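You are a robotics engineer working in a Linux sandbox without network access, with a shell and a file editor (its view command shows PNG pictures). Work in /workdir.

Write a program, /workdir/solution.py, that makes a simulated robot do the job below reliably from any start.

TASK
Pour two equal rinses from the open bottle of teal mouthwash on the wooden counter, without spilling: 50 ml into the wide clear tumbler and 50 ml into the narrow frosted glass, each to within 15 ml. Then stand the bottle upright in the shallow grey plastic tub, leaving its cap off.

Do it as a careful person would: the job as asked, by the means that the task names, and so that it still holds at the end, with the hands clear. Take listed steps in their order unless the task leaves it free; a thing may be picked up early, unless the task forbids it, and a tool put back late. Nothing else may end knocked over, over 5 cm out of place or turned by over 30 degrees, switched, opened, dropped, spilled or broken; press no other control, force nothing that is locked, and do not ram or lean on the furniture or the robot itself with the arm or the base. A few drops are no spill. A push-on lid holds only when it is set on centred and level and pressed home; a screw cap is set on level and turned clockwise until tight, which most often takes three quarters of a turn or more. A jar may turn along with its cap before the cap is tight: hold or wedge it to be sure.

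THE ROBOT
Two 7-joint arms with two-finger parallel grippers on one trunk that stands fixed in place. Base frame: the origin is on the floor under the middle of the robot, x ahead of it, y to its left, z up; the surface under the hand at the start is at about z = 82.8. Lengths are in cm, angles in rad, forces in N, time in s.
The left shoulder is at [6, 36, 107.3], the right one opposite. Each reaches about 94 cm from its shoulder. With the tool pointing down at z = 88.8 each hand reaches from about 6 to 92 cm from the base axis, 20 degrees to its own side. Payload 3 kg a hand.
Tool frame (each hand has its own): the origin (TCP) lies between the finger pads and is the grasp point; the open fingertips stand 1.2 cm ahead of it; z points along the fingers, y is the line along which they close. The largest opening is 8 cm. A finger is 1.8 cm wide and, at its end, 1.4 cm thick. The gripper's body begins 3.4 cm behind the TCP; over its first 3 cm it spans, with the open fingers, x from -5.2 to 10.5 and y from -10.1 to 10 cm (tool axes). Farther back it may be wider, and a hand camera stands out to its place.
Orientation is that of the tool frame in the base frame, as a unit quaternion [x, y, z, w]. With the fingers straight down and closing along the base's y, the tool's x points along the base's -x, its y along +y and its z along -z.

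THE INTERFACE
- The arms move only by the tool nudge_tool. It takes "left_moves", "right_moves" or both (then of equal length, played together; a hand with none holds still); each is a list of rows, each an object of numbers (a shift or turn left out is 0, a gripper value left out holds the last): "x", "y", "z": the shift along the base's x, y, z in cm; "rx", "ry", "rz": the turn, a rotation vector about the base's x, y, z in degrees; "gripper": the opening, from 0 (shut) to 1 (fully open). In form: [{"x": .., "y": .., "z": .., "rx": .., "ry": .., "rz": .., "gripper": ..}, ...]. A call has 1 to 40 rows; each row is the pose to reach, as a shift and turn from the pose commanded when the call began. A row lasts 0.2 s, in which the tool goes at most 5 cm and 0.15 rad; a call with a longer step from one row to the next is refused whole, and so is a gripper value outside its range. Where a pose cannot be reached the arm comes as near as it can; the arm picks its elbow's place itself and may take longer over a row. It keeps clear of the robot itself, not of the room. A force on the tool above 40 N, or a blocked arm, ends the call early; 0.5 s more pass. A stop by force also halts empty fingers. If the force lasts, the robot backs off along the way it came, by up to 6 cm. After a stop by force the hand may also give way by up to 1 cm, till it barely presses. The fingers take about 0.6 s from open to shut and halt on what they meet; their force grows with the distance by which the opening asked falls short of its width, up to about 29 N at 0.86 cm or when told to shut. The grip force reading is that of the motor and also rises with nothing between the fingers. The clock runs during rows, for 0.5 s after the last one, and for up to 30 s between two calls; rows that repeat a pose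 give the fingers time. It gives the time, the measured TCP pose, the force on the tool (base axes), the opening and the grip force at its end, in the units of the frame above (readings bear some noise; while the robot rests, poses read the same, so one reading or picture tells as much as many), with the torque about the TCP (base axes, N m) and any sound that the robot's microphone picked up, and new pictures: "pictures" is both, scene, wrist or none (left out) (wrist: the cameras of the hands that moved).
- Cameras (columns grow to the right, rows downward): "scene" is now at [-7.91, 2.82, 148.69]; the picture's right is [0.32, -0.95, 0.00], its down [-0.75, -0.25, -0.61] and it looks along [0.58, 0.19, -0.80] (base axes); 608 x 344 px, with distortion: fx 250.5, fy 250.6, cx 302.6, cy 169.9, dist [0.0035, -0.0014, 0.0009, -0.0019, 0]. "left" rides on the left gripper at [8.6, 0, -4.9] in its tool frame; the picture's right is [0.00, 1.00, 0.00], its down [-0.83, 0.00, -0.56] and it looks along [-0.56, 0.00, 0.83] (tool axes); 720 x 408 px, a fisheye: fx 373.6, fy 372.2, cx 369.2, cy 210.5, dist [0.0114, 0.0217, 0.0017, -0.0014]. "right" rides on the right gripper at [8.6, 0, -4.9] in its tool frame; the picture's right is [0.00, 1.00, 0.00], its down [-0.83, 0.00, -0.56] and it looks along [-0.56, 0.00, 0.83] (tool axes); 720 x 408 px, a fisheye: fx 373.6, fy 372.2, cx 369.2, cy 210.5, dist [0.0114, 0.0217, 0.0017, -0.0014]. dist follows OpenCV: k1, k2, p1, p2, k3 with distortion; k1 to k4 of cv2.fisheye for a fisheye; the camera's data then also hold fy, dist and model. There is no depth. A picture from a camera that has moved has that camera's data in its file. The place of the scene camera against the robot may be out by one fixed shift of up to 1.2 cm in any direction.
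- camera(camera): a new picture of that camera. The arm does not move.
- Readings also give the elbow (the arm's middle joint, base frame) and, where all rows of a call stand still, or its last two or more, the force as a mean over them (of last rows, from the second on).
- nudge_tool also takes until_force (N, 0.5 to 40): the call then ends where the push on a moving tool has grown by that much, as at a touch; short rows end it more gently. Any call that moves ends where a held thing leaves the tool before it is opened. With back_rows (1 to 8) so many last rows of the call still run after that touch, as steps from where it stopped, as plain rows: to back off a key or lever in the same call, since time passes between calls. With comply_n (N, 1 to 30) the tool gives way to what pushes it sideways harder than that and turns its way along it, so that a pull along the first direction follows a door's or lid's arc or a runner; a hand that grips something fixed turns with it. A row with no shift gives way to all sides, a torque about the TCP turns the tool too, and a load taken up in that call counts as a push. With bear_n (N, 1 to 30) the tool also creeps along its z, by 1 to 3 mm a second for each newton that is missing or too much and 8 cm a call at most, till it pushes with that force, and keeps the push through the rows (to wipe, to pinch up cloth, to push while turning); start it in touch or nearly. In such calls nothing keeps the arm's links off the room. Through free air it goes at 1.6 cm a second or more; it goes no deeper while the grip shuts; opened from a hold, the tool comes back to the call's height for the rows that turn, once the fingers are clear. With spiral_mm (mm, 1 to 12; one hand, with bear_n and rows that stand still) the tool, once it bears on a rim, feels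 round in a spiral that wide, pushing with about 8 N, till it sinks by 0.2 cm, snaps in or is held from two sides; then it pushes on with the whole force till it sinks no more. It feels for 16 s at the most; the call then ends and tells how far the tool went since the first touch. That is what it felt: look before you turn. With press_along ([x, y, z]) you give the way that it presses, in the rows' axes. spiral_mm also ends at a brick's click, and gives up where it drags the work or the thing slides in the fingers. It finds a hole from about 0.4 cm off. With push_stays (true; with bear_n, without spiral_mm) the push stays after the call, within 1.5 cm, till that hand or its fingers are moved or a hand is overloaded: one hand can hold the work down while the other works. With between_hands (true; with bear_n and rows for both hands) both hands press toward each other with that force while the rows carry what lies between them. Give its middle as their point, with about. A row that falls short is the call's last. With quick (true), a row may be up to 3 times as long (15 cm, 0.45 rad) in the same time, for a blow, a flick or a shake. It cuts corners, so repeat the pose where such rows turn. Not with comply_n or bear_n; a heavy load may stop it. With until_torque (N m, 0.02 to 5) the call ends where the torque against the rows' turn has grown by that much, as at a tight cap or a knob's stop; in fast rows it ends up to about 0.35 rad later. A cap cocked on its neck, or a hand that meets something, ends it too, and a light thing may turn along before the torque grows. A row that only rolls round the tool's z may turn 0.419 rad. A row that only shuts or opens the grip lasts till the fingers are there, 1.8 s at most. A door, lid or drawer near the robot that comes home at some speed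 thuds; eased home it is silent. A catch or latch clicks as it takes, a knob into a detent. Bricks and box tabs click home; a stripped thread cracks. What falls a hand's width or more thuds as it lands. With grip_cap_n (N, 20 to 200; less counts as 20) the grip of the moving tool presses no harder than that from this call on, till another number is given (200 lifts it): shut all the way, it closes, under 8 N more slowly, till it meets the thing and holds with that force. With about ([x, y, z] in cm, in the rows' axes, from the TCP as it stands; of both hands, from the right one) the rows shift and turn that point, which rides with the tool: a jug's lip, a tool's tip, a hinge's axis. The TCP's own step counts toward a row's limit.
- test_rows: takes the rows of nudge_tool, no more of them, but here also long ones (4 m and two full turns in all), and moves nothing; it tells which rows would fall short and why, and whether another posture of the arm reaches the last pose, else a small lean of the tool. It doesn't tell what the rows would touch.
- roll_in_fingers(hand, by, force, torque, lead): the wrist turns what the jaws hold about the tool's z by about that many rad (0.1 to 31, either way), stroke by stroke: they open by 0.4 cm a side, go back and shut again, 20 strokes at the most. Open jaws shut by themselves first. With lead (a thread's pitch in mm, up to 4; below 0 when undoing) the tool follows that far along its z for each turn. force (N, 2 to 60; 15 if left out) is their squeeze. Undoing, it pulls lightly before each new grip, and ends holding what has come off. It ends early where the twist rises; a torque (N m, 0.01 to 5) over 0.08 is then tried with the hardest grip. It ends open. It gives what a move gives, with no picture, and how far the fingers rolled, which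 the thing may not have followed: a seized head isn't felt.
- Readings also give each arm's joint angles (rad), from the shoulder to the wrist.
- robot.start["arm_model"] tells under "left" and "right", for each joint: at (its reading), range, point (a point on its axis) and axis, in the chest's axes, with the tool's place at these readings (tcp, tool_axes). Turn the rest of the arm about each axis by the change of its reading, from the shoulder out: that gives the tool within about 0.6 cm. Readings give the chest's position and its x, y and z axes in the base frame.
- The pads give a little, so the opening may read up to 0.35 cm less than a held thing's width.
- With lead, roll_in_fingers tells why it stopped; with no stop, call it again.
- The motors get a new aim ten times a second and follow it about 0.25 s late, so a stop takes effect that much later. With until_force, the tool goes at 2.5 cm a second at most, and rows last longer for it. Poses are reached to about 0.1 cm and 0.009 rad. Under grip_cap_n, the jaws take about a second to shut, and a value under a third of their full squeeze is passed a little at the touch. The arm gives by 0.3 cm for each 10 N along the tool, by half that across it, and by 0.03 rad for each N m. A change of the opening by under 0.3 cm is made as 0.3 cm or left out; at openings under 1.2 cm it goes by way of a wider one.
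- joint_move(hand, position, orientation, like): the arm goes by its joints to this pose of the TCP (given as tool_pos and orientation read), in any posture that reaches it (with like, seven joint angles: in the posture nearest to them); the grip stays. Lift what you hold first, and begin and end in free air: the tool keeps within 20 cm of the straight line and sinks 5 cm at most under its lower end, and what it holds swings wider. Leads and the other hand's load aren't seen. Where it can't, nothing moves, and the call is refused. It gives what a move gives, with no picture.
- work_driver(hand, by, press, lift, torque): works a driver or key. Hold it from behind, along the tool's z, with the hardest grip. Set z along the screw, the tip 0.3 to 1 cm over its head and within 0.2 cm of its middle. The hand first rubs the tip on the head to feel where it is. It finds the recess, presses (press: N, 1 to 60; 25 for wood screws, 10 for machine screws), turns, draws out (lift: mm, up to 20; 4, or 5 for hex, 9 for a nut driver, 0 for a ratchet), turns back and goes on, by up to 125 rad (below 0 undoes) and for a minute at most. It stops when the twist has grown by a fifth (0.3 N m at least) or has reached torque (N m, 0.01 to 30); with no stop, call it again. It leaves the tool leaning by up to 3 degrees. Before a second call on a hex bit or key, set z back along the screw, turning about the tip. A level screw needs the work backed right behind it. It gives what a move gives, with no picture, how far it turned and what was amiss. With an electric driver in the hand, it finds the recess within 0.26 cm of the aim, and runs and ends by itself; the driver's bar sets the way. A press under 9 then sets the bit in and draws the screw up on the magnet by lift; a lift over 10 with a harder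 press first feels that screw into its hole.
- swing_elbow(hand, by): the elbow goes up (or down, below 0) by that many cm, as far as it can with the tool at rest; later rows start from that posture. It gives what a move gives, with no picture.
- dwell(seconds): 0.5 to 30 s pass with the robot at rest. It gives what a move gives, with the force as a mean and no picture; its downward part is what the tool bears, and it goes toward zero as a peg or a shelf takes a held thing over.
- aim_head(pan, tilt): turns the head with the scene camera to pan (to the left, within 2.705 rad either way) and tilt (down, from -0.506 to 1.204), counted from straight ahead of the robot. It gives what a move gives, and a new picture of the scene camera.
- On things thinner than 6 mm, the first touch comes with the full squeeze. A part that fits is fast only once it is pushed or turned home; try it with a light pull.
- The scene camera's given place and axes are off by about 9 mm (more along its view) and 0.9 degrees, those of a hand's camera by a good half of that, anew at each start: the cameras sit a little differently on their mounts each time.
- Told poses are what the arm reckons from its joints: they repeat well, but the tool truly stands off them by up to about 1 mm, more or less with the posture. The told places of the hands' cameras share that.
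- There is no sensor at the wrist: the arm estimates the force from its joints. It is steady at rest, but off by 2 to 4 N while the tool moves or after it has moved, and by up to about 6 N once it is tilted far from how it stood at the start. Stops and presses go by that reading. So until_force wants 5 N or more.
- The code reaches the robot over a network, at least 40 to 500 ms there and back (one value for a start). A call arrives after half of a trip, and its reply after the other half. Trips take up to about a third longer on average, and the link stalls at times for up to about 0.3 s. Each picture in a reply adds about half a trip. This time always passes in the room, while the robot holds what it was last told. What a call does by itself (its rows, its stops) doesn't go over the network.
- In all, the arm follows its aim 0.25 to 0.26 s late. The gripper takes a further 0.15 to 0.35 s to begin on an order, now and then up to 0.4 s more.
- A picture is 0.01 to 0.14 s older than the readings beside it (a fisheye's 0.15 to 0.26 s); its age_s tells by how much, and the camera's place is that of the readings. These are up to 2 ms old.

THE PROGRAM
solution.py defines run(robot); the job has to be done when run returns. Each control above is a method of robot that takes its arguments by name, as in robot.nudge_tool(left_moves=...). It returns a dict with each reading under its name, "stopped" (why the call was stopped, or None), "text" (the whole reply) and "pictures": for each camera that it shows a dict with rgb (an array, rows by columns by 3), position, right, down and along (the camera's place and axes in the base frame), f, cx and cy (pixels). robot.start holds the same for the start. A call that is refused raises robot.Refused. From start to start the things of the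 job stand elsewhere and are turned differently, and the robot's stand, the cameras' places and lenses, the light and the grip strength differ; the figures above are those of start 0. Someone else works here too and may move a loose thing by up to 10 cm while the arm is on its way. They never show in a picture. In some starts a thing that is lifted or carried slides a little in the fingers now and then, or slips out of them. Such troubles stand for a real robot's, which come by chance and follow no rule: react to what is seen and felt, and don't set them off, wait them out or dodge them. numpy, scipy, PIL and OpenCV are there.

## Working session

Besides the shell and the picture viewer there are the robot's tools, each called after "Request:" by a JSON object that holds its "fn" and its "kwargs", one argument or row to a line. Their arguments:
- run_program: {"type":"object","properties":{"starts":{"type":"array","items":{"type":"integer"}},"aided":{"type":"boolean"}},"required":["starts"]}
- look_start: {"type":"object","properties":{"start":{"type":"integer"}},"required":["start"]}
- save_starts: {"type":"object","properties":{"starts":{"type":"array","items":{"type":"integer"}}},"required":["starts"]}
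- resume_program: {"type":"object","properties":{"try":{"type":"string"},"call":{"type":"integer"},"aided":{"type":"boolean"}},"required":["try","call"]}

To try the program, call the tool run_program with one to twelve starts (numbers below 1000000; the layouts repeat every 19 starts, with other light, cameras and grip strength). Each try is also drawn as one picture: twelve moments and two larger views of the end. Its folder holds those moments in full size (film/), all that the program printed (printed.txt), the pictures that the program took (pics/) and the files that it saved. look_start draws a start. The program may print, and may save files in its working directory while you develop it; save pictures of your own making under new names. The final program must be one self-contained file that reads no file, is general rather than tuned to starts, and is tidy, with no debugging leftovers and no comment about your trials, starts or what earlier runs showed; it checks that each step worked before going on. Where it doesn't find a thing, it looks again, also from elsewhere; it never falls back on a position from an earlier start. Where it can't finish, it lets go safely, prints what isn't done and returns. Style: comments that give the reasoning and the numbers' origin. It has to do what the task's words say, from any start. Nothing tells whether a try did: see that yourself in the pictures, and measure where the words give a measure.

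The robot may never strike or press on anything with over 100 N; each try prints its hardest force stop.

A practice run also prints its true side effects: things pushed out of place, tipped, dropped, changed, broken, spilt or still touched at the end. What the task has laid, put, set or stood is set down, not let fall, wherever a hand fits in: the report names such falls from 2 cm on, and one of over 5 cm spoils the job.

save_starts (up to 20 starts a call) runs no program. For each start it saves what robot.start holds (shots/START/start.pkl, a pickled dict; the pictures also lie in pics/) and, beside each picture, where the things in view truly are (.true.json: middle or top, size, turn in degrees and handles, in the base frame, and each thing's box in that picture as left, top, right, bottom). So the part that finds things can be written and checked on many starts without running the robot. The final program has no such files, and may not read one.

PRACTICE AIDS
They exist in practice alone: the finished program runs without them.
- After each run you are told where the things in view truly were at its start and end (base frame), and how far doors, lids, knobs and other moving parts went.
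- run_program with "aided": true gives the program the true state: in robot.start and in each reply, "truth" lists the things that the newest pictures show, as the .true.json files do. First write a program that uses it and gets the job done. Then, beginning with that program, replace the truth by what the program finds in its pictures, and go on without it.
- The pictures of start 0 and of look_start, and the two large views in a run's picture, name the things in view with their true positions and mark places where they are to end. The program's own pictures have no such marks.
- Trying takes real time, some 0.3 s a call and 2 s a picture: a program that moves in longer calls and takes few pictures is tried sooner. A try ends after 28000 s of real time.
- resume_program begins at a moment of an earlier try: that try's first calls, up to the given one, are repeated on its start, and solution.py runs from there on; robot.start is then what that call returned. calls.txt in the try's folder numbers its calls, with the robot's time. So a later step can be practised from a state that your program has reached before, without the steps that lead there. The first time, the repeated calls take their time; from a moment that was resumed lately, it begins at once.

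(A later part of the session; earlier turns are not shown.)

```bash
cd /workdir/dev; ls; wc -l parts/*.py; cat parts/10_head.py parts/20_see.py
```

```text
__pycache__
build.sh
data.py
doses.py
layouts.pkl
lib.py
lint.py
mont.py
parts
ref.pkl
study.py
t1.py
t10.py
t11.py
t12.py
t13.py
t14.py
t15.py
t16.py
t17.py
t18.py
t19.py
t2.py
t20.py
t21.py
t22.py
t23.py
t24.py
t25.py
t26.py
t27.py
t28.py
t29.py
t3.py
t30.py
t4.py
t5.py
t6.py
t7.py
t8.py
t9.py
tail.py
  196 parts/10_head.py
  136 parts/20_see.py
  178 parts/25_find.py
   57 parts/30_room.py
  166 parts/40_arm.py
  123 parts/50_plan.py
   79 parts/60_drive.py
  466 parts/70_job.py
 1401 total
"""Pour 50 ml of mouthwash into each of two glasses, then stand the bottle in the tub.

Both hand cameras first survey the counter; the rims that they see also correct the
cameras' mounts.  One hand then takes the flask by its flat faces and tips it forward in
small steps while the other hand's camera reads the level in the glass.  Where one grip or
one arm cannot do the next step, the bottle is stood on free wood and taken anew.

Lengths are in cm, volumes in ml, angles in degrees unless a name or comment says rad.
A pose is a 4 x 4 matrix; most functions take whole arrays of them.
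"""
import itertools
from collections import Counter, namedtuple

import cv2
import numpy as np
from scipy import ndimage, optimize
from scipy.spatial.transform import Rotation

TOP = 82.8                      # height of the counter, from the robot's description
UP = np.array([0.0, 0.0, 1.0])
SIDE = {'left': 1, 'right': -1}
OTHER = {'left': 'right', 'right': 'left'}
COUNTER = (30, -55), (108, 45)  # the part of the counter that the hands can work on
RINSE = 50.0

# Sizes of the things, measured in rectified close-ups.  Heights count from the counter.
# The flask's section is a superellipse of power 4; the rows are (height, half width), and
# its half thickness is FLASK_FLAT times its half width.  A round white collar rings the neck.
FLASK = np.array([(0.0, 3.6), (0.3, 3.8), (9.6, 3.8), (10.4, 3.55), (12.4, 1.4), (14.6, 1.4)])
FLASK_FLAT = 4.2 / 7.6
FLASK_WALL, FLASK_FLOOR = 0.12, 0.2
FLASK_SECTION = 27.3            # of its hollow, in square cm
COLLAR_HEIGHT = 12.55
TUB_FLOOR = 0.4
# Each thing as an obstacle: half length, half width, radius of its corners, height.
SOLIDS = {'tub': (8.0, 4.0, 1.0, 2.8), 'tumbler': (4.0, 4.0, 4.0, 9.2),
          'bottle': (3.8, 2.1, 1.5, 14.6), 'glass': (2.5, 2.5, 2.5, 10.5)}
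# What is looked for in pictures: the height of each thing's rim and the radii of its edges.
RIMS = {'tub': (2.5, None), 'tumbler': (9.15, (3.7, 3.95)),
        'bottle': (COLLAR_HEIGHT, (1.34, 1.66)), 'glass': (10.5, (2.3, 2.5))}
# The hollow of each glass: height of its floor, radius there, growth of the radius per cm.
HOLLOWS = {'tumbler': (1.0, 3.28, 0.05), 'glass': (0.7, 1.92, 0.038)}

Thing = namedtuple('Thing', 'place yaw')


class Unfinished(Exception):
    """The job cannot go on; the text says why."""


class Setback(Exception):
    """A step did not go as planned and has to be planned anew; the text says what was noticed."""


class Missing(Setback):
    """The named thing is not where it was."""

    def __init__(self, name, where='where it was'):
        super().__init__(f'the {name} is not {where}')
        self.name = name


# ---------------------------------------------------------------------------- geometry

def norm(v):
    return np.linalg.norm(v, axis=-1)


def unit(v):
    return v / (norm(v)[..., None] + 1e-12)


def dot(a, b):
    return (a * b).sum(-1)


def across(v, axis):
    """The part of v at right angles to the axis."""
    return v - axis * dot(v, axis)[..., None]


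def heading(azimuth):
    a = np.radians(azimuth)
    return np.stack([np.cos(a), np.sin(a), 0 * a], -1)


def azimuth_of(v):
    return np.degrees(np.arctan2(v[..., 1], v[..., 0]))


def wrap(angle, period=360.0):
    return (angle + period / 2) % period - period / 2


def grid(*values):
    """All combinations of the values, as one flat array for each."""
    return [v.ravel() for v in np.meshgrid(*(np.array(v, float) for v in values), indexing='ij')]


def turn(vector):
    """Rotation matrices of rotation vectors."""
    v = np.asarray(vector, float)
    return Rotation.from_rotvec(v.reshape(-1, 3), degrees=True).as_matrix().reshape(v.shape + (3,))


def turn_of(matrix):
    return Rotation.from_matrix(matrix).as_rotvec(degrees=True)


def about(axis, angle):
    """Rotation matrices about the y (1) or z (2) axis."""
    return turn(np.multiply.outer(angle, np.eye(3)[axis]))


def apply(matrix, points):
    """Turn the points (k, 3) by each of the matrices (..., 3, 3)."""
    return points @ np.swapaxes(matrix, -1, -2)


def pose(place, axes):
    out = np.zeros(np.broadcast_shapes(np.shape(place)[:-1], axes.shape[:-2]) + (4, 4))
    out[..., :3, :3], out[..., :3, 3], out[..., 3, 3] = axes, place, 1
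    return out


def place_of(poses):
    return poses[..., :3, 3]


def axes_of(poses):
    return poses[..., :3, :3]


def tilt_of(body):
    return np.degrees(np.arccos(np.clip(body[2, 2], -1, 1)))


def shifted(poses, by):
    return pose(place_of(poses) + by, axes_of(poses))


def carry(poses, points):
    """Where the points (k, 3) of a body are in each of its poses."""
    return apply(axes_of(poses), points) + place_of(poses)[..., None, :]


def standing(thing):
    return pose(thing.place, about(2, thing.yaw))


def tool_axes(azimuth, pitch):
    """Fingers that point to this azimuth, by pitch below the level, the camera over or ahead of them."""
    return about(2, azimuth) @ about(1, pitch) @ np.array([[0, 0, 1], [0, -1, 0], [1, 0, 0.0]])


def descend(misfit, first, steps, fine):
    """The nearest minimum of a function that has no usable slope."""
    simplex = np.array(first, float) + np.vstack([np.zeros(len(steps)), np.diag(steps)])
    options = dict(initial_simplex=simplex, xatol=fine, fatol=np.inf)
    return optimize.minimize(misfit, simplex[0], method='Nelder-Mead', options=options).x


def superellipse(half_x, half_y, power, count):
    """Points on such an outline in the plane z = 0, about evenly spaced, and their normals."""
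    d = heading(np.arange(count) * 360.0 / count) * [half_x, half_y, 0]
    points = d / ((np.abs(d[:, :2] / [half_x, half_y]) ** power).sum(1) ** (1 / power))[:, None]
    normals = np.sign(points) * np.abs(points) ** (power - 1) / np.array([half_x, half_y, 1]) ** power
    return points, unit(normals)


def flask_ring(height, count=24, inset=0.0):
    half = np.interp(height, *FLASK.T)
    return superellipse(half - inset, half * FLASK_FLAT - inset, 4, count)[0] + height * UP


def rim_outline(name, yaw=0.0):
    """Points on the edges of a thing's rim, about its middle, and their normals."""
    if name == 'tub':
        # A rounded rectangle, with a wall of 0.3 cm; the long side lies along yaw.
        edges = [superellipse(*(np.array(SOLIDS[name][:2]) - wall), 9, 200) for wall in (0.05, 0.35)]
    else:
        edges = [superellipse(r, r, 2, 96) for r in RIMS[name][1]]
    return tuple(apply(about(2, yaw), np.vstack(part)) for part in zip(*edges))


def corner(a, b):
    """Distance from a body, given the distances from two of its faces that meet at right angles."""
    return np.hypot(np.maximum(a, 0), np.maximum(b, 0)) + np.minimum(np.maximum(a, b), 0)


def gap_to(name, thing, points):
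    """Distance of the points from a standing thing; below 0 inside it."""
    length, width, rounding, height = SOLIDS[name]
    local = np.abs((points - thing.place) @ about(2, thing.yaw))
    beside = corner(local[..., 0] - length + rounding, local[..., 1] - width + rounding) - rounding
    return corner(beside, points[..., 2] - TOP - height)


# ---------------------------------------------------------------------------- pictures

class View:
    """A hand camera's picture.  mount, shared by all views of that camera, corrects its told
    pose by a shift (cm) and a turn (degrees) in the camera's own axes."""

    def __init__(self, picture, mount):
        self.rgb = picture['rgb'].astype(np.float32)
        # On this scale a change by the same share counts the same, in light or in shade.
        self.tones = np.log(self.rgb + 20)
        # By what share green exceeds red: about 0.15 on mouthwash, 0 on grey, -0.2 on wood.
        self.tealness = (self.rgb[..., 1] - self.rgb[..., 0]) / (self.rgb[..., 1] + self.rgb[..., 0] + 20)
        self.blurred = {}
        self.mount = mount
        self.told = pose(picture['position'], np.column_stack([picture[k] for k in ('right', 'down', 'along')]))
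        self.focal = np.array([picture['f'], picture['fy']])
        self.middle = np.array([picture['cx'], picture['cy']])
        self.series = np.r_[np.array(picture['dist'])[::-1], 1.0]

    def pose(self):
        return self.told @ pose(self.mount[:3], turn(self.mount[3:]))

    def project(self, points):
        camera = self.pose()
        p = (points - place_of(camera)) @ axes_of(camera)
        radius = np.hypot(p[..., 0], p[..., 1]) + 1e-9
        angle = np.arctan2(radius, p[..., 2])
        stretch = angle * np.polyval(self.series, np.minimum(angle, 1.5) ** 2) / radius
        return p[..., :2] * stretch[..., None] * self.focal + self.middle

    def shows(self, pixels, border=2):
        size = np.array(self.rgb.shape[1::-1])
        return ((pixels > border) & (pixels < size - 1 - border)).all(-1)

    def covered(self, row_sums, points):
        """The sum of an image inside the outline of the convex body with these corners, to a
        fraction of a pixel.  row_sums is the image summed up along its rows (Green's theorem)."""
        hull = cv2.convexHull(self.project(points).astype(np.float32))[:, 0]
        steps = np.roll(hull, -1, 0) - hull
        parts = (np.arange(24) + 0.5) / 24
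        path = hull[:, None] + steps[:, None] * parts[:, None] - [0.5, 0]
        sums = ndimage.map_coordinates(row_sums, [path[..., 1], path[..., 0]], order=1, mode='nearest')
        return float(sums.mean(1) @ steps[:, 1])

    def steps(self, curves, blur):
        """How the tones change across each piece of these curves (n, k, 3), from right to left."""
        pixels = self.project(curves)
        middles = (pixels[:, 1:] + pixels[:, :-1]) / 2
        aside = 1.5 * blur * unit(np.diff(pixels, axis=1))[..., ::-1] * [1, -1]
        image = cv2.GaussianBlur(self.tones, (0, 0), blur) if blur not in self.blurred else self.blurred[blur]
        self.blurred[blur] = image
        return (sample(image, middles + aside) - sample(image, middles - aside)) * self.shows(middles)[..., None]

    def wood(self):
        """Where the picture shows the counter: the hue of most of its orange pixels, in light or
        in shade.  Tiles and basin, even where the wood colours them, are bluer by over 0.08."""
        r, g, b = np.moveaxis(cv2.GaussianBlur(self.rgb, (0, 0), 1.0), -1, 0) + 1
        green, blue = g / r, b / r
        orange = (r > 60) & (green < 0.8) & (blue < 0.6)
        if orange.sum() < 1000:
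            return np.zeros_like(orange)
        return (r > 22) & (np.abs(green - np.median(green[orange])) < 0.08) & (blue < np.median(blue[orange]) + 0.08)


def sample(image, pixels):
    """The image at these pixels (rows, columns, 2)."""
    p = pixels.astype(np.float32)
    return cv2.remap(image, p[..., 0], p[..., 1], cv2.INTER_LINEAR, borderMode=cv2.BORDER_REPLICATE)


class Sheet:
    """A level grid of points with the given spacing: rows run along x, columns along y."""

    def __init__(self, low, high, step):
        self.low, self.step = np.array(low[:2], float), step
        x, y = (np.arange(a, b + step / 2, step) for a, b in zip(low[:2], high[:2]))
        self.xy = np.stack(np.meshgrid(x, y, indexing='ij'), -1)

    def at(self, z):
        return np.dstack([self.xy, np.full(self.xy.shape[:2], z)])

    def within(self, distance, of):
        return norm(self.xy - of[:2]) <= distance

    def peak(self, score):
        """The place and value of the highest score, refined by a parabola."""
        i = np.array(np.unravel_index(np.argmax(score), score.shape))
        value, offset = score[tuple(i)], np.zeros(2)
        for axis, d in enumerate(np.eye(2, dtype=int)):
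            if 0 < i[axis] < score.shape[axis] - 1:
                before, after = score[tuple(i - d)], score[tuple(i + d)]
                offset[axis] = (before - after) / (2 * (before - 2 * value + after) - 1e-9)
        return self.low + (i + offset) * self.step, float(value)


def edge_field(view, points, step):
    """For each point of a grid, (cos, sin) of twice the direction of the edge seen there: of
    length 1 at a clear edge, 0 where there is none.  Doubling the angle makes light and dark
    rims, lines and steps all count alike, as glass shows them on changing backgrounds.
    An edge is clear if the tone changes by more than about 12 % per cm."""
    pixels = view.project(points)
    image = cv2.GaussianBlur(sample(view.tones, pixels), (0, 0), min(0.09 / step, 1.0))
    a, b = (cv2.Sobel(image, cv2.CV_32F, dx, 1 - dx, scale=1 / 8) for dx in (0, 1))
    aa, bb, ab = dot(a, a), dot(b, b), dot(a, b)
    weight = view.shows(pixels) / (aa + bb + (0.12 * step) ** 2)
    return (np.dstack([aa - bb, 2 * ab]) * weight[..., None]).astype(np.float32)


def rim_field(view, sheet, name):
    return edge_field(view, sheet.at(TOP + RIMS[name][0]), sheet.step)


def rim_score(field, sheet, name, yaw=0.0):
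    """For each place, how well the edges follow the thing's rim standing there: up to 1."""
    points, normals = rim_outline(name, yaw)
    reach = int(np.abs(points).max() / sheet.step) + 2
    cells = points[:, :2] / sheet.step + reach
    doubled = heading(2 * azimuth_of(normals))[:, :2] / len(points)
    kernel = np.zeros((2 * reach + 1, 2 * reach + 1, 2), np.float32)
    for neighbour in itertools.product((0, 1), repeat=2):
        cell = np.floor(cells).astype(int) + neighbour
        np.add.at(kernel, tuple(cell.T), doubled * np.prod(1 - np.abs(cells - cell), 1)[:, None])
    return sum(cv2.filter2D(field[..., k], -1, kernel[..., k], borderType=cv2.BORDER_CONSTANT) for k in (0, 1))


def sight(view, name, thing, within):
    """The best match for a thing's rim within that distance of its place: (place, score)."""
    room = within + SOLIDS[name][0] + 2
    sheet = Sheet(thing.place - room, thing.place + room, 0.1)
    score = rim_score(rim_field(view, sheet, name), sheet, name, thing.yaw)
    rough, best = sheet.peak(score * sheet.within(within, thing.place))
    # A blurred rim scores well over a patch of 0.5 cm; the rim stands in the middle of that.
    smooth = ndimage.gaussian_filter(score, 3) * sheet.within(0.6, rough)
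    return np.r_[sheet.peak(smooth)[0], TOP], best
```

```bash
cd /workdir/dev; cat parts/25_find.py parts/30_room.py
```

```text
# ---------------------------------------------------------------------------- finding things

def search(views, name, sheet, allowed, slack, yaws):
    """The allowed place at which the views, each off by up to slack, agree best on the thing's
    rim: (thing, score).  A rim scores 0.6 to 0.9 where it stands and under 0.5 elsewhere."""
    fields = [rim_field(view, sheet, name) for view in views]
    found = []
    for yaw in yaws if name == 'tub' else (0.0,):
        scores = [ndimage.maximum_filter(rim_score(field, sheet, name, yaw), 1 + 2 * round(slack / sheet.step))
                  for field in fields]
        # Fingers and other things hide a rim in some views, so only the four best ones count.
        votes = np.sort(np.maximum(scores, 0), 0)[-4:].mean(0) * allowed
        place, rank = sheet.peak(ndimage.gaussian_filter(votes, 0.6 * slack / sheet.step))
        found.append((rank, Thing(np.r_[place, TOP], yaw), float(votes[sheet.within(0.5, place)].max())))
    return max(found, key=lambda f: f[0])[1:]


def search_counter(views, slack):
    """The best match for each thing on the whole counter, none standing in another, and its score."""
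    sheet = Sheet(*COUNTER, 0.25)
    # The shoulder of the soap dispenser passes for the narrow glass's rim, but its foot is
    # green, where the empty glasses let the wood shine through.
    feet = np.median([sample(view.tealness, view.project(sheet.at(TOP + 1))) for view in views], 0)
    things, scores = {}, {}
    for name in SOLIDS:
        allowed = ndimage.gaussian_filter(feet, 2) < 0.03 if name in HOLLOWS else np.ones(feet.shape, bool)
        for other, thing in things.items():
            allowed &= gap_to(other, thing, sheet.at(TOP)) > 1.0
        things[name], scores[name] = search(views, name, sheet, allowed, slack, np.arange(0.0, 180.0, 7.5))
    return things, scores


def search_near(views, name, thing, within):
    """The best match for a thing within that distance of where it was, and its score."""
    for reach, slack, swing in ((within, 0.4, np.arange(-90.0, 90.0, 5.0)), (0.8, 0.1, np.arange(-4.0, 4.1))):
        room = reach + SOLIDS[name][0] + 2
        sheet = Sheet(thing.place - room, thing.place + room, max(slack / 2, 0.1))
        yaws = thing.yaw + (swing if within > 2 else swing[np.abs(swing) <= 5])
        found, score = search(views, name, sheet, sheet.within(reach, thing.place), slack, yaws)
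        thing = found if name == 'tub' else thing._replace(place=found.place)
    return thing, score


def calibrate(views, things, mounts):
    """Correct the mounts, and the things' places, until all views agree on the rims' middles."""
    for within in (2.0, 0.8):
        marks = []
        for (k, name), view in itertools.product(enumerate(things), views):
            place, score = sight(view, name, things[name], within)
            if score > 0.5:
                marks.append((k, RIMS[name][0], view, view.project(place + RIMS[name][0] * UP), score))

        def misfit(x):
            for hand, mount in zip(SIDE, x[:12].reshape(2, 6)):
                mounts[hand][:] = mount
            xy = x[12:].reshape(-1, 2)
            # A clear rim is found to 0.6 pixels.  The mounts are off by about 0.5 cm and degrees.
            errors = [(view.project(np.r_[xy[k], TOP + height]) - pixel) * score / 0.5
                      for k, height, view, pixel, score in marks]
            return np.concatenate(errors + [x[:12] / 0.5])

        first = np.concatenate([mounts[hand] for hand in SIDE] + [t.place[:2] for t in things.values()])
        x = optimize.least_squares(misfit, first, loss='soft_l1', f_scale=1.5).x
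        misfit(x)
        for name, xy in zip(things, x[12:].reshape(-1, 2)):
            things[name] = things[name]._replace(place=np.r_[xy, TOP])
        things['tub'] = search_near(views, 'tub', things['tub'], 0.8)[0]


def read_bottle(views, place):
    """The yaw of the standing bottle's wide side and the level in it.  The surface of the
    mouthwash looks dark teal from everywhere, but for where the white collar hides it; the
    walls under it may show the label or mirror the wood, so they count only where they are teal."""
    evidence = []
    for view in views:
        if view.shows(view.project(flask_ring(8.0) + place)).all():
            teal = np.clip((view.tealness - 0.03) / 0.04, -1, 1)
            teal = np.where(view.rgb[..., 1] < 115, teal, np.where(view.wood(), -1, -0.3))
            weight = norm(place_of(view.pose()) - place)
            evidence.append((view, weight, np.maximum(teal, 0).cumsum(1), np.minimum(teal, 0).cumsum(1)))

    def misfit(x):
        yaw, level, shift = x[0], np.clip(x[1], 1, 10), np.r_[np.clip(x[2:], -0.5, 0.5), 0]
        floor = apply(about(2, yaw), flask_ring(1.0, inset=FLASK_WALL)) - UP + place + shift
        surface = floor + level * UP
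        return -sum(weight * (view.covered(plus, np.vstack([floor, surface])) + 1.5 * view.covered(minus, surface))
                    for view, weight, plus, minus in evidence)

    rough = min(zip(*grid(range(0, 180, 12), (3, 5, 7, 9), [0], [0])), key=misfit)
    yaw, level = descend(misfit, rough, (6, 1, 0.2, 0.2), 0.03)[:2]
    return yaw, float(np.clip(level, 1, 10))


def displaced(bottle, slides):
    """The bottle's poses after each slide: a shift in its own axes, and a lean about its collar."""
    lean, collar = about(1, slides[..., 3]), COLLAR_HEIGHT * UP
    return bottle @ pose(slides[..., :3] + collar - lean @ collar, lean)


def fit_collar(view, bottle, slide, *spans):
    """The slide that puts a held bottle's collar where its camera sees it, sought within the spans
    about the given one, and a score: over 0.3 if it is seen.  At 5 cm a pixel is 0.015 cm."""
    circle = heading(np.arange(-180, 181, 9))
    radii = np.linspace(*RIMS['bottle'][1], 3)

    def score(shifts, blur):
        poses = displaced(bottle, slide + np.pad(np.atleast_2d(shifts), ((0, 0), (0, 1))))
        inner, middle, outer = (norm(view.steps(carry(poses, circle * r + COLLAR_HEIGHT * UP), blur)) for r in radii)
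        # The collar is a plain band between two edges, whether it is lighter or darker than its ground.
        return ((inner * outer) ** 0.25 - 0.75 * middle ** 0.5).mean(1)

    shifts = np.column_stack(grid(*(np.arange(low, high + 0.01, 0.06) for low, high in spans)))
    shift = shifts[np.argmax(score(shifts, 2.0) - 0.03 * norm(shifts))]
    shift = descend(lambda s: -score(s, 1.2)[0], shift, (0.03, 0.03, 0.05), 0.005)
    return slide + np.r_[shift, 0], score(shift, 1.2)[0]


def fit_lean(view, bottle, slide, level):
    """The lean of a held bottle that is about upright and filled to this level, good to 2 degrees.
    The collar's shape tells little of it, but the front edge of the mouthwash lies far under the
    collar, and red gains on green across it."""
    slides = slide + np.multiply.outer(np.arange(-12, 12.1, 0.5), [0, 0, 0, 1])
    poses = displaced(bottle, slides)
    edge = np.roll(flask_ring(0.3, 144, FLASK_WALL + 0.05), 24, 0)[:49]
    edges = np.tile(edge, (len(poses), 1, 1))
    edges[..., 2] = np.clip(level - np.outer(poses[:, 2, 0] / poses[:, 2, 2], edge[:, 0]), 0.3, 9.0)
    steps = view.steps(apply(axes_of(poses), edges) + place_of(poses)[:, None], 1.5)
    score = np.median(steps[..., 1] - steps[..., 0], 1) - 0.005 * np.abs(slides[:, 3] - slide[3])
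    return slides[np.argmax(score)] if score.max() > 0.05 else slide


class Gauge:
    """Reads how much mouthwash stands in a glass, to about 4 ml, from a camera that stays where it
    took the first picture; the glass held so much then.  What lies behind a glass may look teal
    too, so the level is sought in what has changed since that picture."""

    STEP = 0.02
    HEIGHTS = np.arange(-1.0, 7.0, STEP)        # over the floor of the hollow
    NEAR, FAR = slice(4, 19), slice(27, 42)     # the middle 70 degrees of a ring's two arcs

    def __init__(self, name, place, first, held):
        floor, radius, growth = HOLLOWS[name]
        depths = np.maximum(self.HEIGHTS, 0)
        self.volumes = np.pi * (radius + growth * depths / 2) ** 2 * depths
        # A ring at each height, but for its sides, where the glass's wall bends the sight.
        arc = azimuth_of(place_of(first.pose()) - place) + np.arange(-55, 56, 5)
        self.rings = (place + np.multiply.outer(floor + self.HEIGHTS, UP)[:, None]
                      + np.multiply.outer(radius + growth * depths, heading(np.r_[arc, arc + 180])))
        self.camera, self.held = place_of(first.told), held
        self.first = sample(first.tones, first.project(self.rings))
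        self.floor_edges = 0

    def read(self, view):
        pixels = view.project(self.rings)
        # Wood turns to teal at the near edge of the floor: that is the zero, whatever the camera's errors.
        blueness = np.median(sample(view.rgb[..., 2] - view.rgb[..., 0], pixels[:, self.NEAR]), 1)
        self.floor_edges += ndimage.gaussian_filter1d(blueness, 4, order=1)
        zero = self.HEIGHTS[np.argmax(self.floor_edges * (np.abs(self.HEIGHTS) < 0.6))]
        volumes = np.interp(self.HEIGHTS - zero, self.HEIGHTS, self.volumes)

        # Far arcs that have turned teal are under the level, and those that still show wood are over
        # it.  Shadows only make wood more orange.  Before a grey ground a still surface tells nothing.
        tones = sample(view.tones, pixels)
        hue, gain = (t[:, self.FAR] @ [-1, 0.5, 0.5] for t in (tones, tones - self.first))
        under = (gain > 0.1).mean(1) - ((gain < 0.05) & (hue < -0.12)).mean(1)
        evidence = np.cumsum(under * (volumes > self.held)) * self.STEP
        if evidence.max() < 0.1:
            return self.held

        # The surface is the ring across which the loss of red falls off most steeply, all round.
        loss = 1 - np.exp(-np.maximum((tones - self.first) @ [-1, 0.3, 0.3], 0))
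        falls = -ndimage.gaussian_filter(loss, (4, 1), order=(1, 0)) / self.STEP
        score = (np.sign(falls) * np.sqrt(np.abs(falls))).mean(1) + 0.3 * evidence
        self.debug = score - 0.3 * evidence.max(), zero
        return float(volumes[np.argmax(np.where(volumes > self.held, score, -np.inf))])
    debug = np.zeros(1), 0


# ---------------------------------------------------------------------------- the room

class Room:
    """What the arms keep clear of: counter, wall, basin, the things of the job and all else."""

    # The basin's height and the tap's, measured in pictures from the side.  Nothing that stands
    # farther than BACK from the wall is taller than the basin; the tap is 20 cm into the basin.
    BASIN, TALL, BACK = 8.3, 22.0, 19.0

    def __init__(self, views, things):
        self.things = things
        self.sheet = sheet = Sheet((20, -75), (115, 70), 0.5)
        woods = [view.wood().astype(np.float32) for view in views]

        def wood_behind(height):
            pixels = [view.project(sheet.at(TOP + height)) for view in views]
            return sum((sample(w, p) > 0.5) & v.shows(p) for v, w, p in zip(views, woods, pixels)) >= 2

        # Nothing stands at a point through which two views see the wood.
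        empty = np.array([wood_behind(height) for height in np.arange(self.TALL)])
        x, y = np.moveaxis(sheet.xy, -1, 0)
        rows = x[empty[0][:, np.abs(y[0] + 7) < 18].mean(1) > 0.4, 0]
        if len(rows) < 40:
            raise Unfinished('the counter was not recognised')
        self.front, self.wall = rows[0], rows[-1] - 0.5
        self.basin = y[0, empty[0][(x[:, 0] > self.front + 8) & (x[:, 0] < self.wall - 3)].mean(0) > 0.4][0] - 0.2

        height = np.where(empty.any(0), empty.argmax(0), self.TALL)
        height = np.where(x < self.wall - self.BACK, np.minimum(height, self.BASIN), height)
        # The basin and the things have better models, and glare hides the wood at the front.
        height[(x < self.front + 10) | (x > self.wall - 2) | (y < self.basin + 3)] = 0
        for name, thing in things.items():
            height[gap_to(name, thing, sheet.at(TOP)) < 3] = 0
        height[(x > self.wall - self.BACK) & (y < self.basin - 20)] = self.TALL
        height = ndimage.maximum_filter(ndimage.grey_opening(height, 3), 3)[::2, ::2]
        self.clutter = ndimage.distance_transform_edt(height[..., None] <= np.arange(40) - 0.5 * (np.arange(40) > 0))

    def gap(self, points, skip=()):
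        """Distance of each point from the nearest obstacle, but for those named in skip."""
        x, y, z = points[..., 0], points[..., 1], points[..., 2] - TOP
        cells = np.stack([x - self.sheet.low[0], y - self.sheet.low[1], z])
        # The basin begins 4.5 cm behind the counter's edge; its corners are rounded by 1.5 cm.
        beside_basin = corner(self.front + 6 - x, y - self.basin + 1.5) - 1.5
        gaps = [self.wall - x, corner(beside_basin, z - self.BASIN),
                ndimage.map_coordinates(self.clutter, cells, order=1, mode='nearest') - 0.3]
        if 'counter' not in skip:
            gaps.append(z)
        gaps += [gap_to(name, thing, points) for name, thing in self.things.items() if name not in skip]
        return np.min(gaps, 0)

    def free_spots(self):
        """Places on bare wood where the bottle can stand in any yaw, with 3 cm to spare."""
        x, y = grid(np.arange(self.front + 12, self.wall - 10, 4), np.arange(self.basin + 8, COUNTER[1][1] - 15, 4))
        spots = np.column_stack([x, y, np.full_like(x, TOP)])
        return spots[self.gap(spots, ('counter', 'bottle')) > 7]
```

```bash
cd /workdir/dev; cat parts/40_arm.py parts/50_plan.py parts/60_drive.py
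```

```text
# ---------------------------------------------------------------------------- hand and arm

CAMERA = np.array([8.6, 0.0, -4.9])     # in the tool frame; it looks 34 degrees off the fingers
DOWN = tool_axes(0.0, 90.0)
DOUBTFUL = 0.01                         # the ease of a pose that the arm may or may not reach


def hand_balls(opening):
    """Balls (x, y, z, radius) that fill the hand, in the tool frame: from the robot's
    description and from pictures that the one hand's camera took of the other."""
    balls = [(0, 0, -13.5, 4.8), (0, 0, -18, 5.0), (0, 0, -25, 5.2), (6.3, 0, -8.3, 1.6), (9.2, 0, -7.2, 1.7)]
    for s in (-1, 1):
        finger = s * (opening / 2 + 0.7)
        balls += [(x, finger, z, 0.72) for x in (-0.3, 0.3) for z in (0.5, -0.6)] + [(0, finger + s * 0.8, -2.3, 1.3)]
        balls += [(-4, s * 0.7, z, 1.4) for z in (-5.4, -7.4)]
        balls += [(x, s * y, z, 0.8) for x, z in ((9.3, -5.6), (10.3, -7.2), (8.2, -6.4)) for y in (0.5, 1.5)]
    for z, radius, count in ((-4.95, 1.5, 13), (-6.4, 2.1, 9), (-8.3, 2.7, 7)):
        balls += [(0, y, z, radius) for y in np.linspace(radius - 10.2, 10.2 - radius, count)]
    return np.array(balls)


def held_balls(grip):
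    """Points on the bottle as balls in the tool frame.  grip is the tool's pose in the bottle's frame."""
    heights = np.r_[np.linspace(0, 9.6, 8), 10.4, 11.4, 12.4, 14.6]
    points = np.vstack([flask_ring(h, 12) for h in heights] + [heading(np.arange(0, 360, 45)) * 1.66 + 12.8 * UP])
    return np.column_stack([carry(np.linalg.inv(grip), points), np.zeros(len(points))])


def placed(balls, tools):
    centres = carry(tools, balls[:, :3])
    return np.concatenate([centres, np.broadcast_to(balls[:, 3:], centres.shape[:-1] + (1,))], -1)


def posture(hand, tools):
    """How the arm holds these poses, with its elbow up as its controller keeps it: how easily
    (1 with room to spare in all joints, 0 at a limit), the reading of joint 7 (rad), and balls
    that fill wrist, forearm and elbow.  The lengths are those of robot.start['arm_model']: the
    wrist's centre lies 20.7 cm behind the TCP and 8.8 cm off the tool's axis, upper arm and
    forearm are 32.7 and 39.3 cm long, and joint 5 is bent 0.21 rad against the forearm."""
    shoulder = np.array([6, 36 * SIDE[hand], 107.3])
    x, z = tools[..., :3, 0], tools[..., :3, 2]
    centre = place_of(tools) - 20.7 * z
    offset = unit(across(shoulder + 20 * UP - centre, z))
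    for _ in range(20):
        wrist = centre + 8.8 * offset
        reach = norm(wrist - shoulder)
        along = unit(wrist - shoulder)
        normal = unit(np.cross(UP, along))
        above = np.cross(along, normal)
        bend = np.arccos(np.clip((39.28 ** 2 + reach ** 2 - 32.66 ** 2) / (2 * 39.28 * reach), -1, 1))[..., None]
        axis5 = np.cos(bend + 0.21) * along - np.sin(bend + 0.21) * above
        wanted = unit(-across(axis5, z))
        offset = unit(0.5 * offset + wanted)
    elbow = wrist - 39.28 * (np.cos(bend) * along - np.sin(bend) * above)
    axis6 = np.cross(z, offset)
    q5 = np.arctan2(dot(np.cross(normal, axis6), axis5), dot(normal, axis6))
    q6 = np.arccos(np.clip(dot(axis5, z), -1, 1))
    q7 = wrap(0.785 - SIDE[hand] * np.arctan2(dot(np.cross(offset, x), z), dot(offset, x)), 2 * np.pi) - 0.785
    ease = np.min([(2.3 - np.abs(q5)) / 0.7, (q6 - 0.15) / 0.5, (3 - q6) / 0.4,
                   (2.76 - np.abs(q7 + 0.785)) / 0.4, 1 - 20 * norm(offset - wanted)], 0)
    # Joint 7 runs from -3.65 to 2.08.  With joint 6 near 0 the wrist is singular: a small swing
    # of the elbow then changes joints 5 and 7 a lot, and only the robot can tell if it will do.
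    singular = q6 < 0.4
    ease = np.min([np.where(singular, np.maximum(ease, DOUBTFUL), ease), (71 - reach) / 5, (reach - 27) / 8], 0)
    q7 = np.where(singular, np.nan, q7)
    inward = -SIDE[hand] * axis6        # the forearm's cover bulges to this side
    parts = [(wrist, 6.0), (wrist + 8 * inward, 5.3), (0.72 * wrist + 0.28 * elbow + 4 * inward, 6.7),
             (0.45 * wrist + 0.55 * elbow, 6.7), (0.2 * wrist + 0.8 * elbow, 7.0), (elbow, 8.0)]
    return ease, q7, np.stack([np.concatenate([p, np.full_like(bend, r)], -1) for p, r in parts], -2)


def gap_between(balls, others):
    """Distance of each of the balls from the nearest of the others (k, 4)."""
    a, b = balls[..., :3], others[:, :3]
    squares = dot(a, a)[..., None] - 2 * a @ b.T + dot(b, b)
    return (np.sqrt(np.maximum(squares, 0)) - others[:, 3]).min(-1) - balls[..., 3]


class Limb:
    """An arm with its fingers at an opening, and with the bottle in them if a grip is given."""

    def __init__(self, hand, opening, grip=None):
        self.hand, self.grip = hand, grip
        self.own = hand_balls(opening)
        self.load = np.zeros((0, 4)) if grip is None else held_balls(grip)

    def balls(self, tools):
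        """All that it takes up in these poses, as (k, 4), thinned out to one ball in 2 cm."""
        parts = [posture(self.hand, tools)[2], placed(self.own, tools), placed(self.load, tools)]
        balls = np.concatenate(parts, -2).reshape(-1, 4)
        return balls[np.unique((balls / 2).round(), axis=0, return_index=True)[1]] + [0, 0, 0, 0.5]

    def assess(self, room, paths, skip=(), others=None):
        """For each path (n, k, 4, 4), the least ease of the arm and its least gap to the room on
        the way.  The other arm's balls count as 4 cm thicker, since its posture is less sure."""
        ease, q7, arm = posture(self.hand, paths)
        ease = np.where((np.abs(np.diff(q7)) > 2).any(1), -1, ease.min(1))
        gap = np.full(len(paths), -1.0)
        able = ease > 0
        skip = tuple(skip) + (() if self.grip is None else ('bottle',))
        parts = [(np.concatenate([arm[able], placed(self.own, paths[able])], 2), skip),
                 (placed(self.load, paths[able]), skip + ('counter',))]
        gaps = [room.gap(balls[..., :3], unseen) - balls[..., 3] for balls, unseen in parts]
        if others is not None:
            gaps += [gap_between(balls, others) - 4 for balls, _ in parts]
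        gap[able] = np.concatenate(gaps, 2).min((1, 2), initial=np.inf)
        return ease, gap

    def rate(self, room, paths, skip=(), others=None, least=0.5):
        """A mark for each path: up to 2 for ease and 3 cm of room, -inf where it cannot be gone."""
        ease, gap = self.assess(room, paths, skip, others)
        mark = np.sqrt(np.clip(ease, 0, 1)) + np.sqrt(np.clip((gap - least) / 3, 0, 1)) - (ease <= DOUBTFUL)
        return np.where((ease > 0) & (gap > least), mark, -np.inf)


def yaw_and_lean(tool):
    """A tool's orientation as a lean (rotation vector) from straight down, then a turn about the vertical."""
    q = Rotation.from_matrix(axes_of(tool) @ DOWN.T).as_quat()
    yaw = np.degrees(2 * np.arctan2(q[2], q[3]))
    return yaw, turn_of(about(2, -yaw) @ axes_of(tool) @ DOWN.T)


def glide(a, b, step=4.5, spin=8.0, long_way=False):
    """Poses from a to b in steps of at most so many cm and degrees.  The lean changes evenly in
    the hand's own axes, so a bottle in it is never tipped farther than at a or b."""
    (yaw_a, lean_a), (yaw_b, lean_b) = yaw_and_lean(a), yaw_and_lean(b)
    swing = wrap(yaw_b - yaw_a)
    swing -= 360 * np.copysign(long_way, swing)
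    way = place_of(b) - place_of(a)
    count = int(np.ceil(max(norm(way) / step, 1.05 * np.hypot(swing, norm(lean_b - lean_a)) / spin, 1)))
    t = np.arange(1, count + 1)[:, None] / count
    return pose(place_of(a) + t * way, about(2, yaw_a + t[:, 0] * swing) @ turn(lean_a + t * (lean_b - lean_a)) @ DOWN)


def through(first, keys, **pace):
    return np.concatenate([glide(a, b, **pace) for a, b in zip([first, *keys], keys)])


def hover(hand, tool, height):
    """A pose over this one, with the fingers nearly down, in which the wrist can turn freely.
    At a pitch of 75 degrees a held bottle leans by 30 at most, far from where it would spill."""
    axes = tool_axes(yaw_and_lean(tool)[0], 75.0)
    inward = unit((np.array([6, 36 * SIDE[hand], 0]) - place_of(tool)) * [1, 1, 0])
    over = np.r_[place_of(tool)[:2], max(TOP + height, place_of(tool)[2])]
    options = pose(over + np.arange(0, 21, 4)[:, None] * inward, axes)
    return options[np.argmax(np.minimum(posture(hand, options)[0], 0.4))]


def routes(room, limb, a, b, others):
    """Paths through free air from a to b, the shortest first: two for each way round that the
    wrist may turn.  With the TCP 23 cm over the counter a held bottle clears the glasses by 3 cm."""
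    found = {False: [], True: []}
    for height, long_way in itertools.product((23, 29, 35), found):
        over_a, over_b = hover(limb.hand, a, height), hover(limb.hand, b, height)
        for start, end in itertools.product(([over_a], []), ([over_b], [])):
            leave, arrive = (start or [a])[0], (end or [b])[0]
            parts = [through(a, start)] if start else []
            parts += [glide(leave, arrive, long_way=long_way)] + ([glide(arrive, b)] if end else [])
            path = np.concatenate(parts)
            ease, gap = limb.assess(room, path[None, :max(len(path) - 1, 1)], others=others)
            if ease[0] > 0 and gap[0] > 0.5:
                found[long_way].append((len(path) + 12 * max(3 - gap[0], 0) + 40 * max(0.5 - ease[0], 0), path))
    best = [route for some in found.values() for route in sorted(some, key=lambda f: f[0])[:2]]
    return [path for _, path in sorted(best, key=lambda f: f[0])]


# ---------------------------------------------------------------------------- planning

# The fingers take the flask by its flat faces, coming along its wide side with the camera on
# top, so that pouring is a plain pitch forward.  These are the tool's poses in the bottle's frame:
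# as deep as the palm allows, which stays 0.5 cm off the shoulder.  The steeper one lifts the
# hand over the basin, but dips the camera lower in a pour.
GRIPS = [pose((-1.3, 0, 8.5), tool_axes(0.0, 45.0)), pose((-1.9, 0, 8.4), tool_axes(0.0, 57.0))]
HELD, OPEN = 4.2, 6.4           # openings of the fingers: on the flask, and 1.1 cm off each face
BACK_OFF = np.array([-3.4, 0, 7.3])     # from the grip to where the fingertips are over the mouth
LIFT = 13 * UP                          # the bottle's foot then clears the glasses by 2.5 cm
RINSES = ('tumbler', 'glass')
ENTRY_TILT = 30.0                       # a pour begins and ends here; a full bottle runs over at 60


def flask_cells():
    """The middles of cells of 0.25 cm that fill the bottle's hollow, and one cell's volume."""
    x, y, z = grid(*(np.arange(low + 0.125, high, 0.25) for low, high in ((-4, 4), (-2.25, 2.25), (FLASK_FLOOR, 14.6))))
    half = np.interp(z, *FLASK.T)
    inside = (x / (half - FLASK_WALL)) ** 4 + (y / (half * FLASK_FLAT - FLASK_WALL)) ** 4 < 1
    return np.column_stack([x, y, z])[inside], 0.25 ** 3


CELLS, CELL = flask_cells()


def lip_of(roll):
    """The lowest point of the mouth, for a bottle that is rolled about its axis and then tipped."""
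    mouth = flask_ring(FLASK[-1, 0], 48, FLASK_WALL)
    return mouth[np.argmax(mouth @ heading(-roll))]


def tilt_for(content, roll):
    """The tilt at which the bottle keeps just this much; it loses about 7 ml for each degree."""
    tilts = np.arange(120.0, 39.0, -4.0)
    depths = (CELLS - lip_of(roll)) @ (about(1, tilts) @ about(2, roll))[:, 2].T
    return float(np.interp(content, (depths < 0).sum(0) * CELL, tilts))


def rate_stands(room, hand, grip, bottles):
    """How well the hand can set the bottle down in each pose and leave it, or come and take it."""
    keys = [bottles @ shifted(grip, by) for by in (BACK_OFF, BACK_OFF / 2, 0 * UP, LIFT / 2, LIFT)]
    return Limb(hand, OPEN).rate(room, np.stack(keys, 1), ('bottle',), least=0.2)


def tub_stands(room, hand, grip):
    """Poses for the bottle in the tub, the best first.  The tub's floor is 6.6 cm wide and the
    flask 4.2 cm thick; turned by 20 degrees it still has 0.5 cm on each side."""
    tub = room.things['tub']
    end, swing, along = grid((0, 180), np.arange(-20, 21, 5), (0, -2.5, 2.5))
    bottles = pose(tub.place + along[:, None] * heading(tub.yaw) + TUB_FLOOR * UP, about(2, tub.yaw + end + swing))
    marks = rate_stands(room, hand, grip, bottles) - (swing / 22) ** 2 - np.abs(along) / 12
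    return ranked(marks, bottles)


def ranked(marks, options):
    """(mark, option) for all that can be done, the best first."""
    return [(marks[i], options[i]) for i in np.argsort(-marks) if np.isfinite(marks[i])]


class Pour(namedtuple('Pour', 'name azimuth roll lift')):
    """A way to pour into the named glass: the bottle is rolled about its axis and tips toward
    azimuth; its lip stays lift above the least height that the glass allows."""

    # The stream lands 1 to 2 cm beyond the lip, so the lip stays this far short of the middle.
    SHORT = {'tumbler': 1.4, 'glass': 0.7}

    def bottle(self, grip, tilts):
        """The bottle's poses for a glass at the origin and an azimuth of 0.  The lip sinks as the
        bottle tips: as far as leaves 1.2 cm between the rim and the bottle or the hand.  At the
        entry tilt it is another 5.5 cm higher, so that the foot clears a glass that was moved."""
        axes = about(1, tilts) @ about(2, self.roll)
        heights = SOLIDS[self.name][3] + np.arange(17, 1.4, -0.25)
        lips = np.multiply.outer(heights + TOP, UP) - [self.SHORT[self.name], 0, 0]
        bottles = pose(lips[:, None] - axes @ lip_of(self.roll), axes)
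        balls = placed(np.vstack([hand_balls(HELD), held_balls(grip)]), bottles @ grip)
        gap = (gap_to(self.name, Thing(TOP * UP, 0.0), balls[..., :3]) - balls[..., 3]).min(-1)
        lowest = np.maximum((gap > 1.2).cumprod(0).sum(0) - 1, 0)
        lifts = self.lift + np.interp(tilts, (ENTRY_TILT, 65), (5.5, 0))
        return shifted(bottles[lowest, np.arange(len(tilts))], np.multiply.outer(lifts - TOP, UP))

    def tools(self, room, grip, tilts):
        glass = pose(room.things[self.name].place, about(2, self.azimuth))
        return glass[..., None, :, :] @ self.bottle(grip, np.array(tilts, float)) @ grip


def tilts_between(first, last, step=7.0):
    return np.linspace(first, last, int(abs(last - first) / step) + 2)


def pours(room, hand, grip, name, remains):
    """Ways to pour into a glass until the bottle keeps so much, the best first.  A rolled bottle
    pours from a corner of its mouth and a high lip aims worse, so both are last resorts."""
    azimuths = np.arange(0.0, 360.0, 10.0)
    limb, marks, options = Limb(hand, HELD, grip), [], []
    for roll, lift in ((0, 0), (0, 1.5), (20, 0), (-20, 0), (35, 0), (-35, 0), (0, 3)):
        # 6 degrees beyond the reckoned tilt allow for a bottle that is emptier or has slid.
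        paths = Pour(name, azimuths, roll, lift).tools(room, grip, tilts_between(ENTRY_TILT, tilt_for(remains, roll) + 6))
        marks.append(limb.rate(room, paths, (name,), least=1.0) - np.sqrt(abs(roll)) / 5 - lift / 3)
        options += [Pour(name, azimuth, roll, lift) for azimuth in azimuths]
        if np.max(marks[-1]) > 1.5:
            break
    return ranked(np.concatenate(marks), options)


def viewpoints(room, hand, name, steepness, others, screens, distances=(21, 27, 34, 42)):
    """Poses from which the hand's camera, under the hand, sees a thing from nearby and so
    many degrees above the level, the best first.  The arm keeps clear of the balls in others,
    and its sight of those in screens."""
    azimuth, slope, distance, pan = grid(range(0, 360, 15), steepness + np.array([0, 8, 16]), distances, (0, -28, 28))
    target = room.things[name].place + 2 * UP
    away = np.sin(np.radians(slope))[:, None] * UP - np.cos(np.radians(slope))[:, None] * heading(azimuth)
    axes = tool_axes(azimuth + pan + 180, 180 - 34 - slope)
    tools = pose(target + distance[:, None] * away - axes @ CAMERA, axes)
    marks = Limb(hand, 8.0).rate(room, tools[:, None], others=others, least=2.0)
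    # The cone from the camera to the thing's foot, as a row of balls that shrink toward the camera.
    share = np.linspace(0.08, 1, 16)
    cone = np.dstack([target + (distance[:, None] * share)[..., None] * away[:, None],
                      np.tile((1 - share) * min(SOLIDS[name][1], 3.2), (len(tools), 1))])
    clear = np.minimum(room.gap(cone[..., :3], (name, 'counter')) - cone[..., 3], gap_between(cone, screens)).min(1)
    marks += np.clip(clear, -2, 1.5) / 2 - (slope - steepness) / 25 - distance / 18 - np.abs(pan) / 100
    return ranked(np.where(clear > -0.5, marks, -np.inf), tools)


# ---------------------------------------------------------------------------- driving

class Arms:
    """The robot's controls, in terms of poses."""

    def __init__(self, robot):
        self.robot, self.reading = robot, robot.start
        self.mounts = {hand: np.zeros(6) for hand in SIDE}

    def tool(self, hand):
        axes = Rotation.from_quat(self.reading[hand + '_orientation']).as_matrix()
        return pose(self.reading[hand + '_tool_pos'], axes)

    def opening(self, hand):
        return self.reading[hand + '_gripper_width']

    def view(self, hand):
        """The picture that came with the last reading."""
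        return View(self.reading['pictures'][hand], self.mounts[hand])

    def look(self, hand):
        return View(self.robot.camera(camera=hand)['pictures'][hand], self.mounts[hand])

    def turns(self, hand, path):
        """The rotation vectors from the hand to each pose; they go on smoothly past half a turn."""
        q = Rotation.from_matrix(axes_of(path) @ axes_of(self.tool(hand)).T).as_quat()
        q *= np.cumprod(np.where(dot(q, np.vstack([[0, 0, 0, 1], q[:-1]])) < 0, -1, 1))[:, None]
        return 2 * np.degrees(np.arctan2(norm(q[:, :3]), q[:, 3]))[:, None] * unit(q[:, :3])

    def rows(self, hand, path):
        """Rows count from the commanded pose, which is the measured one to 0.1 cm."""
        moves = np.column_stack([place_of(path) - place_of(self.tool(hand)), self.turns(hand, path)])
        return {hand + '_moves': [dict(zip(('x', 'y', 'z', 'rx', 'ry', 'rz'), row)) for row in moves.tolist()]}

    def reaches(self, hand, path):
        some = np.unique(np.linspace(len(path) - 1, 0, 40).round().astype(int))
        try:
            return 'every row is in reach' in self.robot.test_rows(**self.rows(hand, path[some]))['text']
        except self.robot.Refused:
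            return False

    def nudge(self, **arguments):
        """One call; returns whether it ended at the touch that until_force asked for."""
        self.reading = self.robot.nudge_tool(**arguments)
        stopped = self.reading['stopped'] or ''
        if 'left the tool' in stopped:
            raise Missing('bottle', 'in the fingers any more')
        if stopped and 'until_force' not in arguments:
            raise Setback(f'an arm was {stopped}')
        return bool(stopped)

    def follow(self, hand, path, rest=0):
        """Go along the path, 0.2 s for each pose, and stay for rest rows at its end."""
        ahead = np.concatenate([path] + [path[-1:]] * rest)
        while len(ahead):
            count = (norm(self.turns(hand, ahead[:40])) < 175).cumprod().sum()
            self.nudge(**self.rows(hand, ahead[:count]))
            error = np.linalg.inv(ahead[count - 1]) @ self.tool(hand)
            if norm(place_of(error)) > 1.0 or norm(turn_of(axes_of(error))) > 4:
                raise Setback(f'the {hand} arm fell short')
            ahead = ahead[count:]

    def move(self, hand, keys, rest=0, **pace):
        self.follow(hand, through(self.tool(hand), keys, **pace), rest)

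    def follow_in_view(self, hand, path):
        """A short move that ends with a picture from each hand: (this hand's, the other's)."""
        self.nudge(**self.rows(hand, path), **{OTHER[hand] + '_moves': [{'x': 0.0}] * len(path)}, pictures='wrist')
        return self.view(hand), self.view(OTHER[hand])

    def feel(self, hand, goal, step):
        """Go toward the goal until the hand meets something; returns whether it did.
        The force reading drifts by up to 4 N on the move, so a touch is 8 N."""
        return self.nudge(**self.rows(hand, glide(self.tool(hand), goal, step)), until_force=8)

    def set_fingers(self, hand, opening):
        self.nudge(**{hand + '_moves': [{'gripper': opening / 8}]})
```

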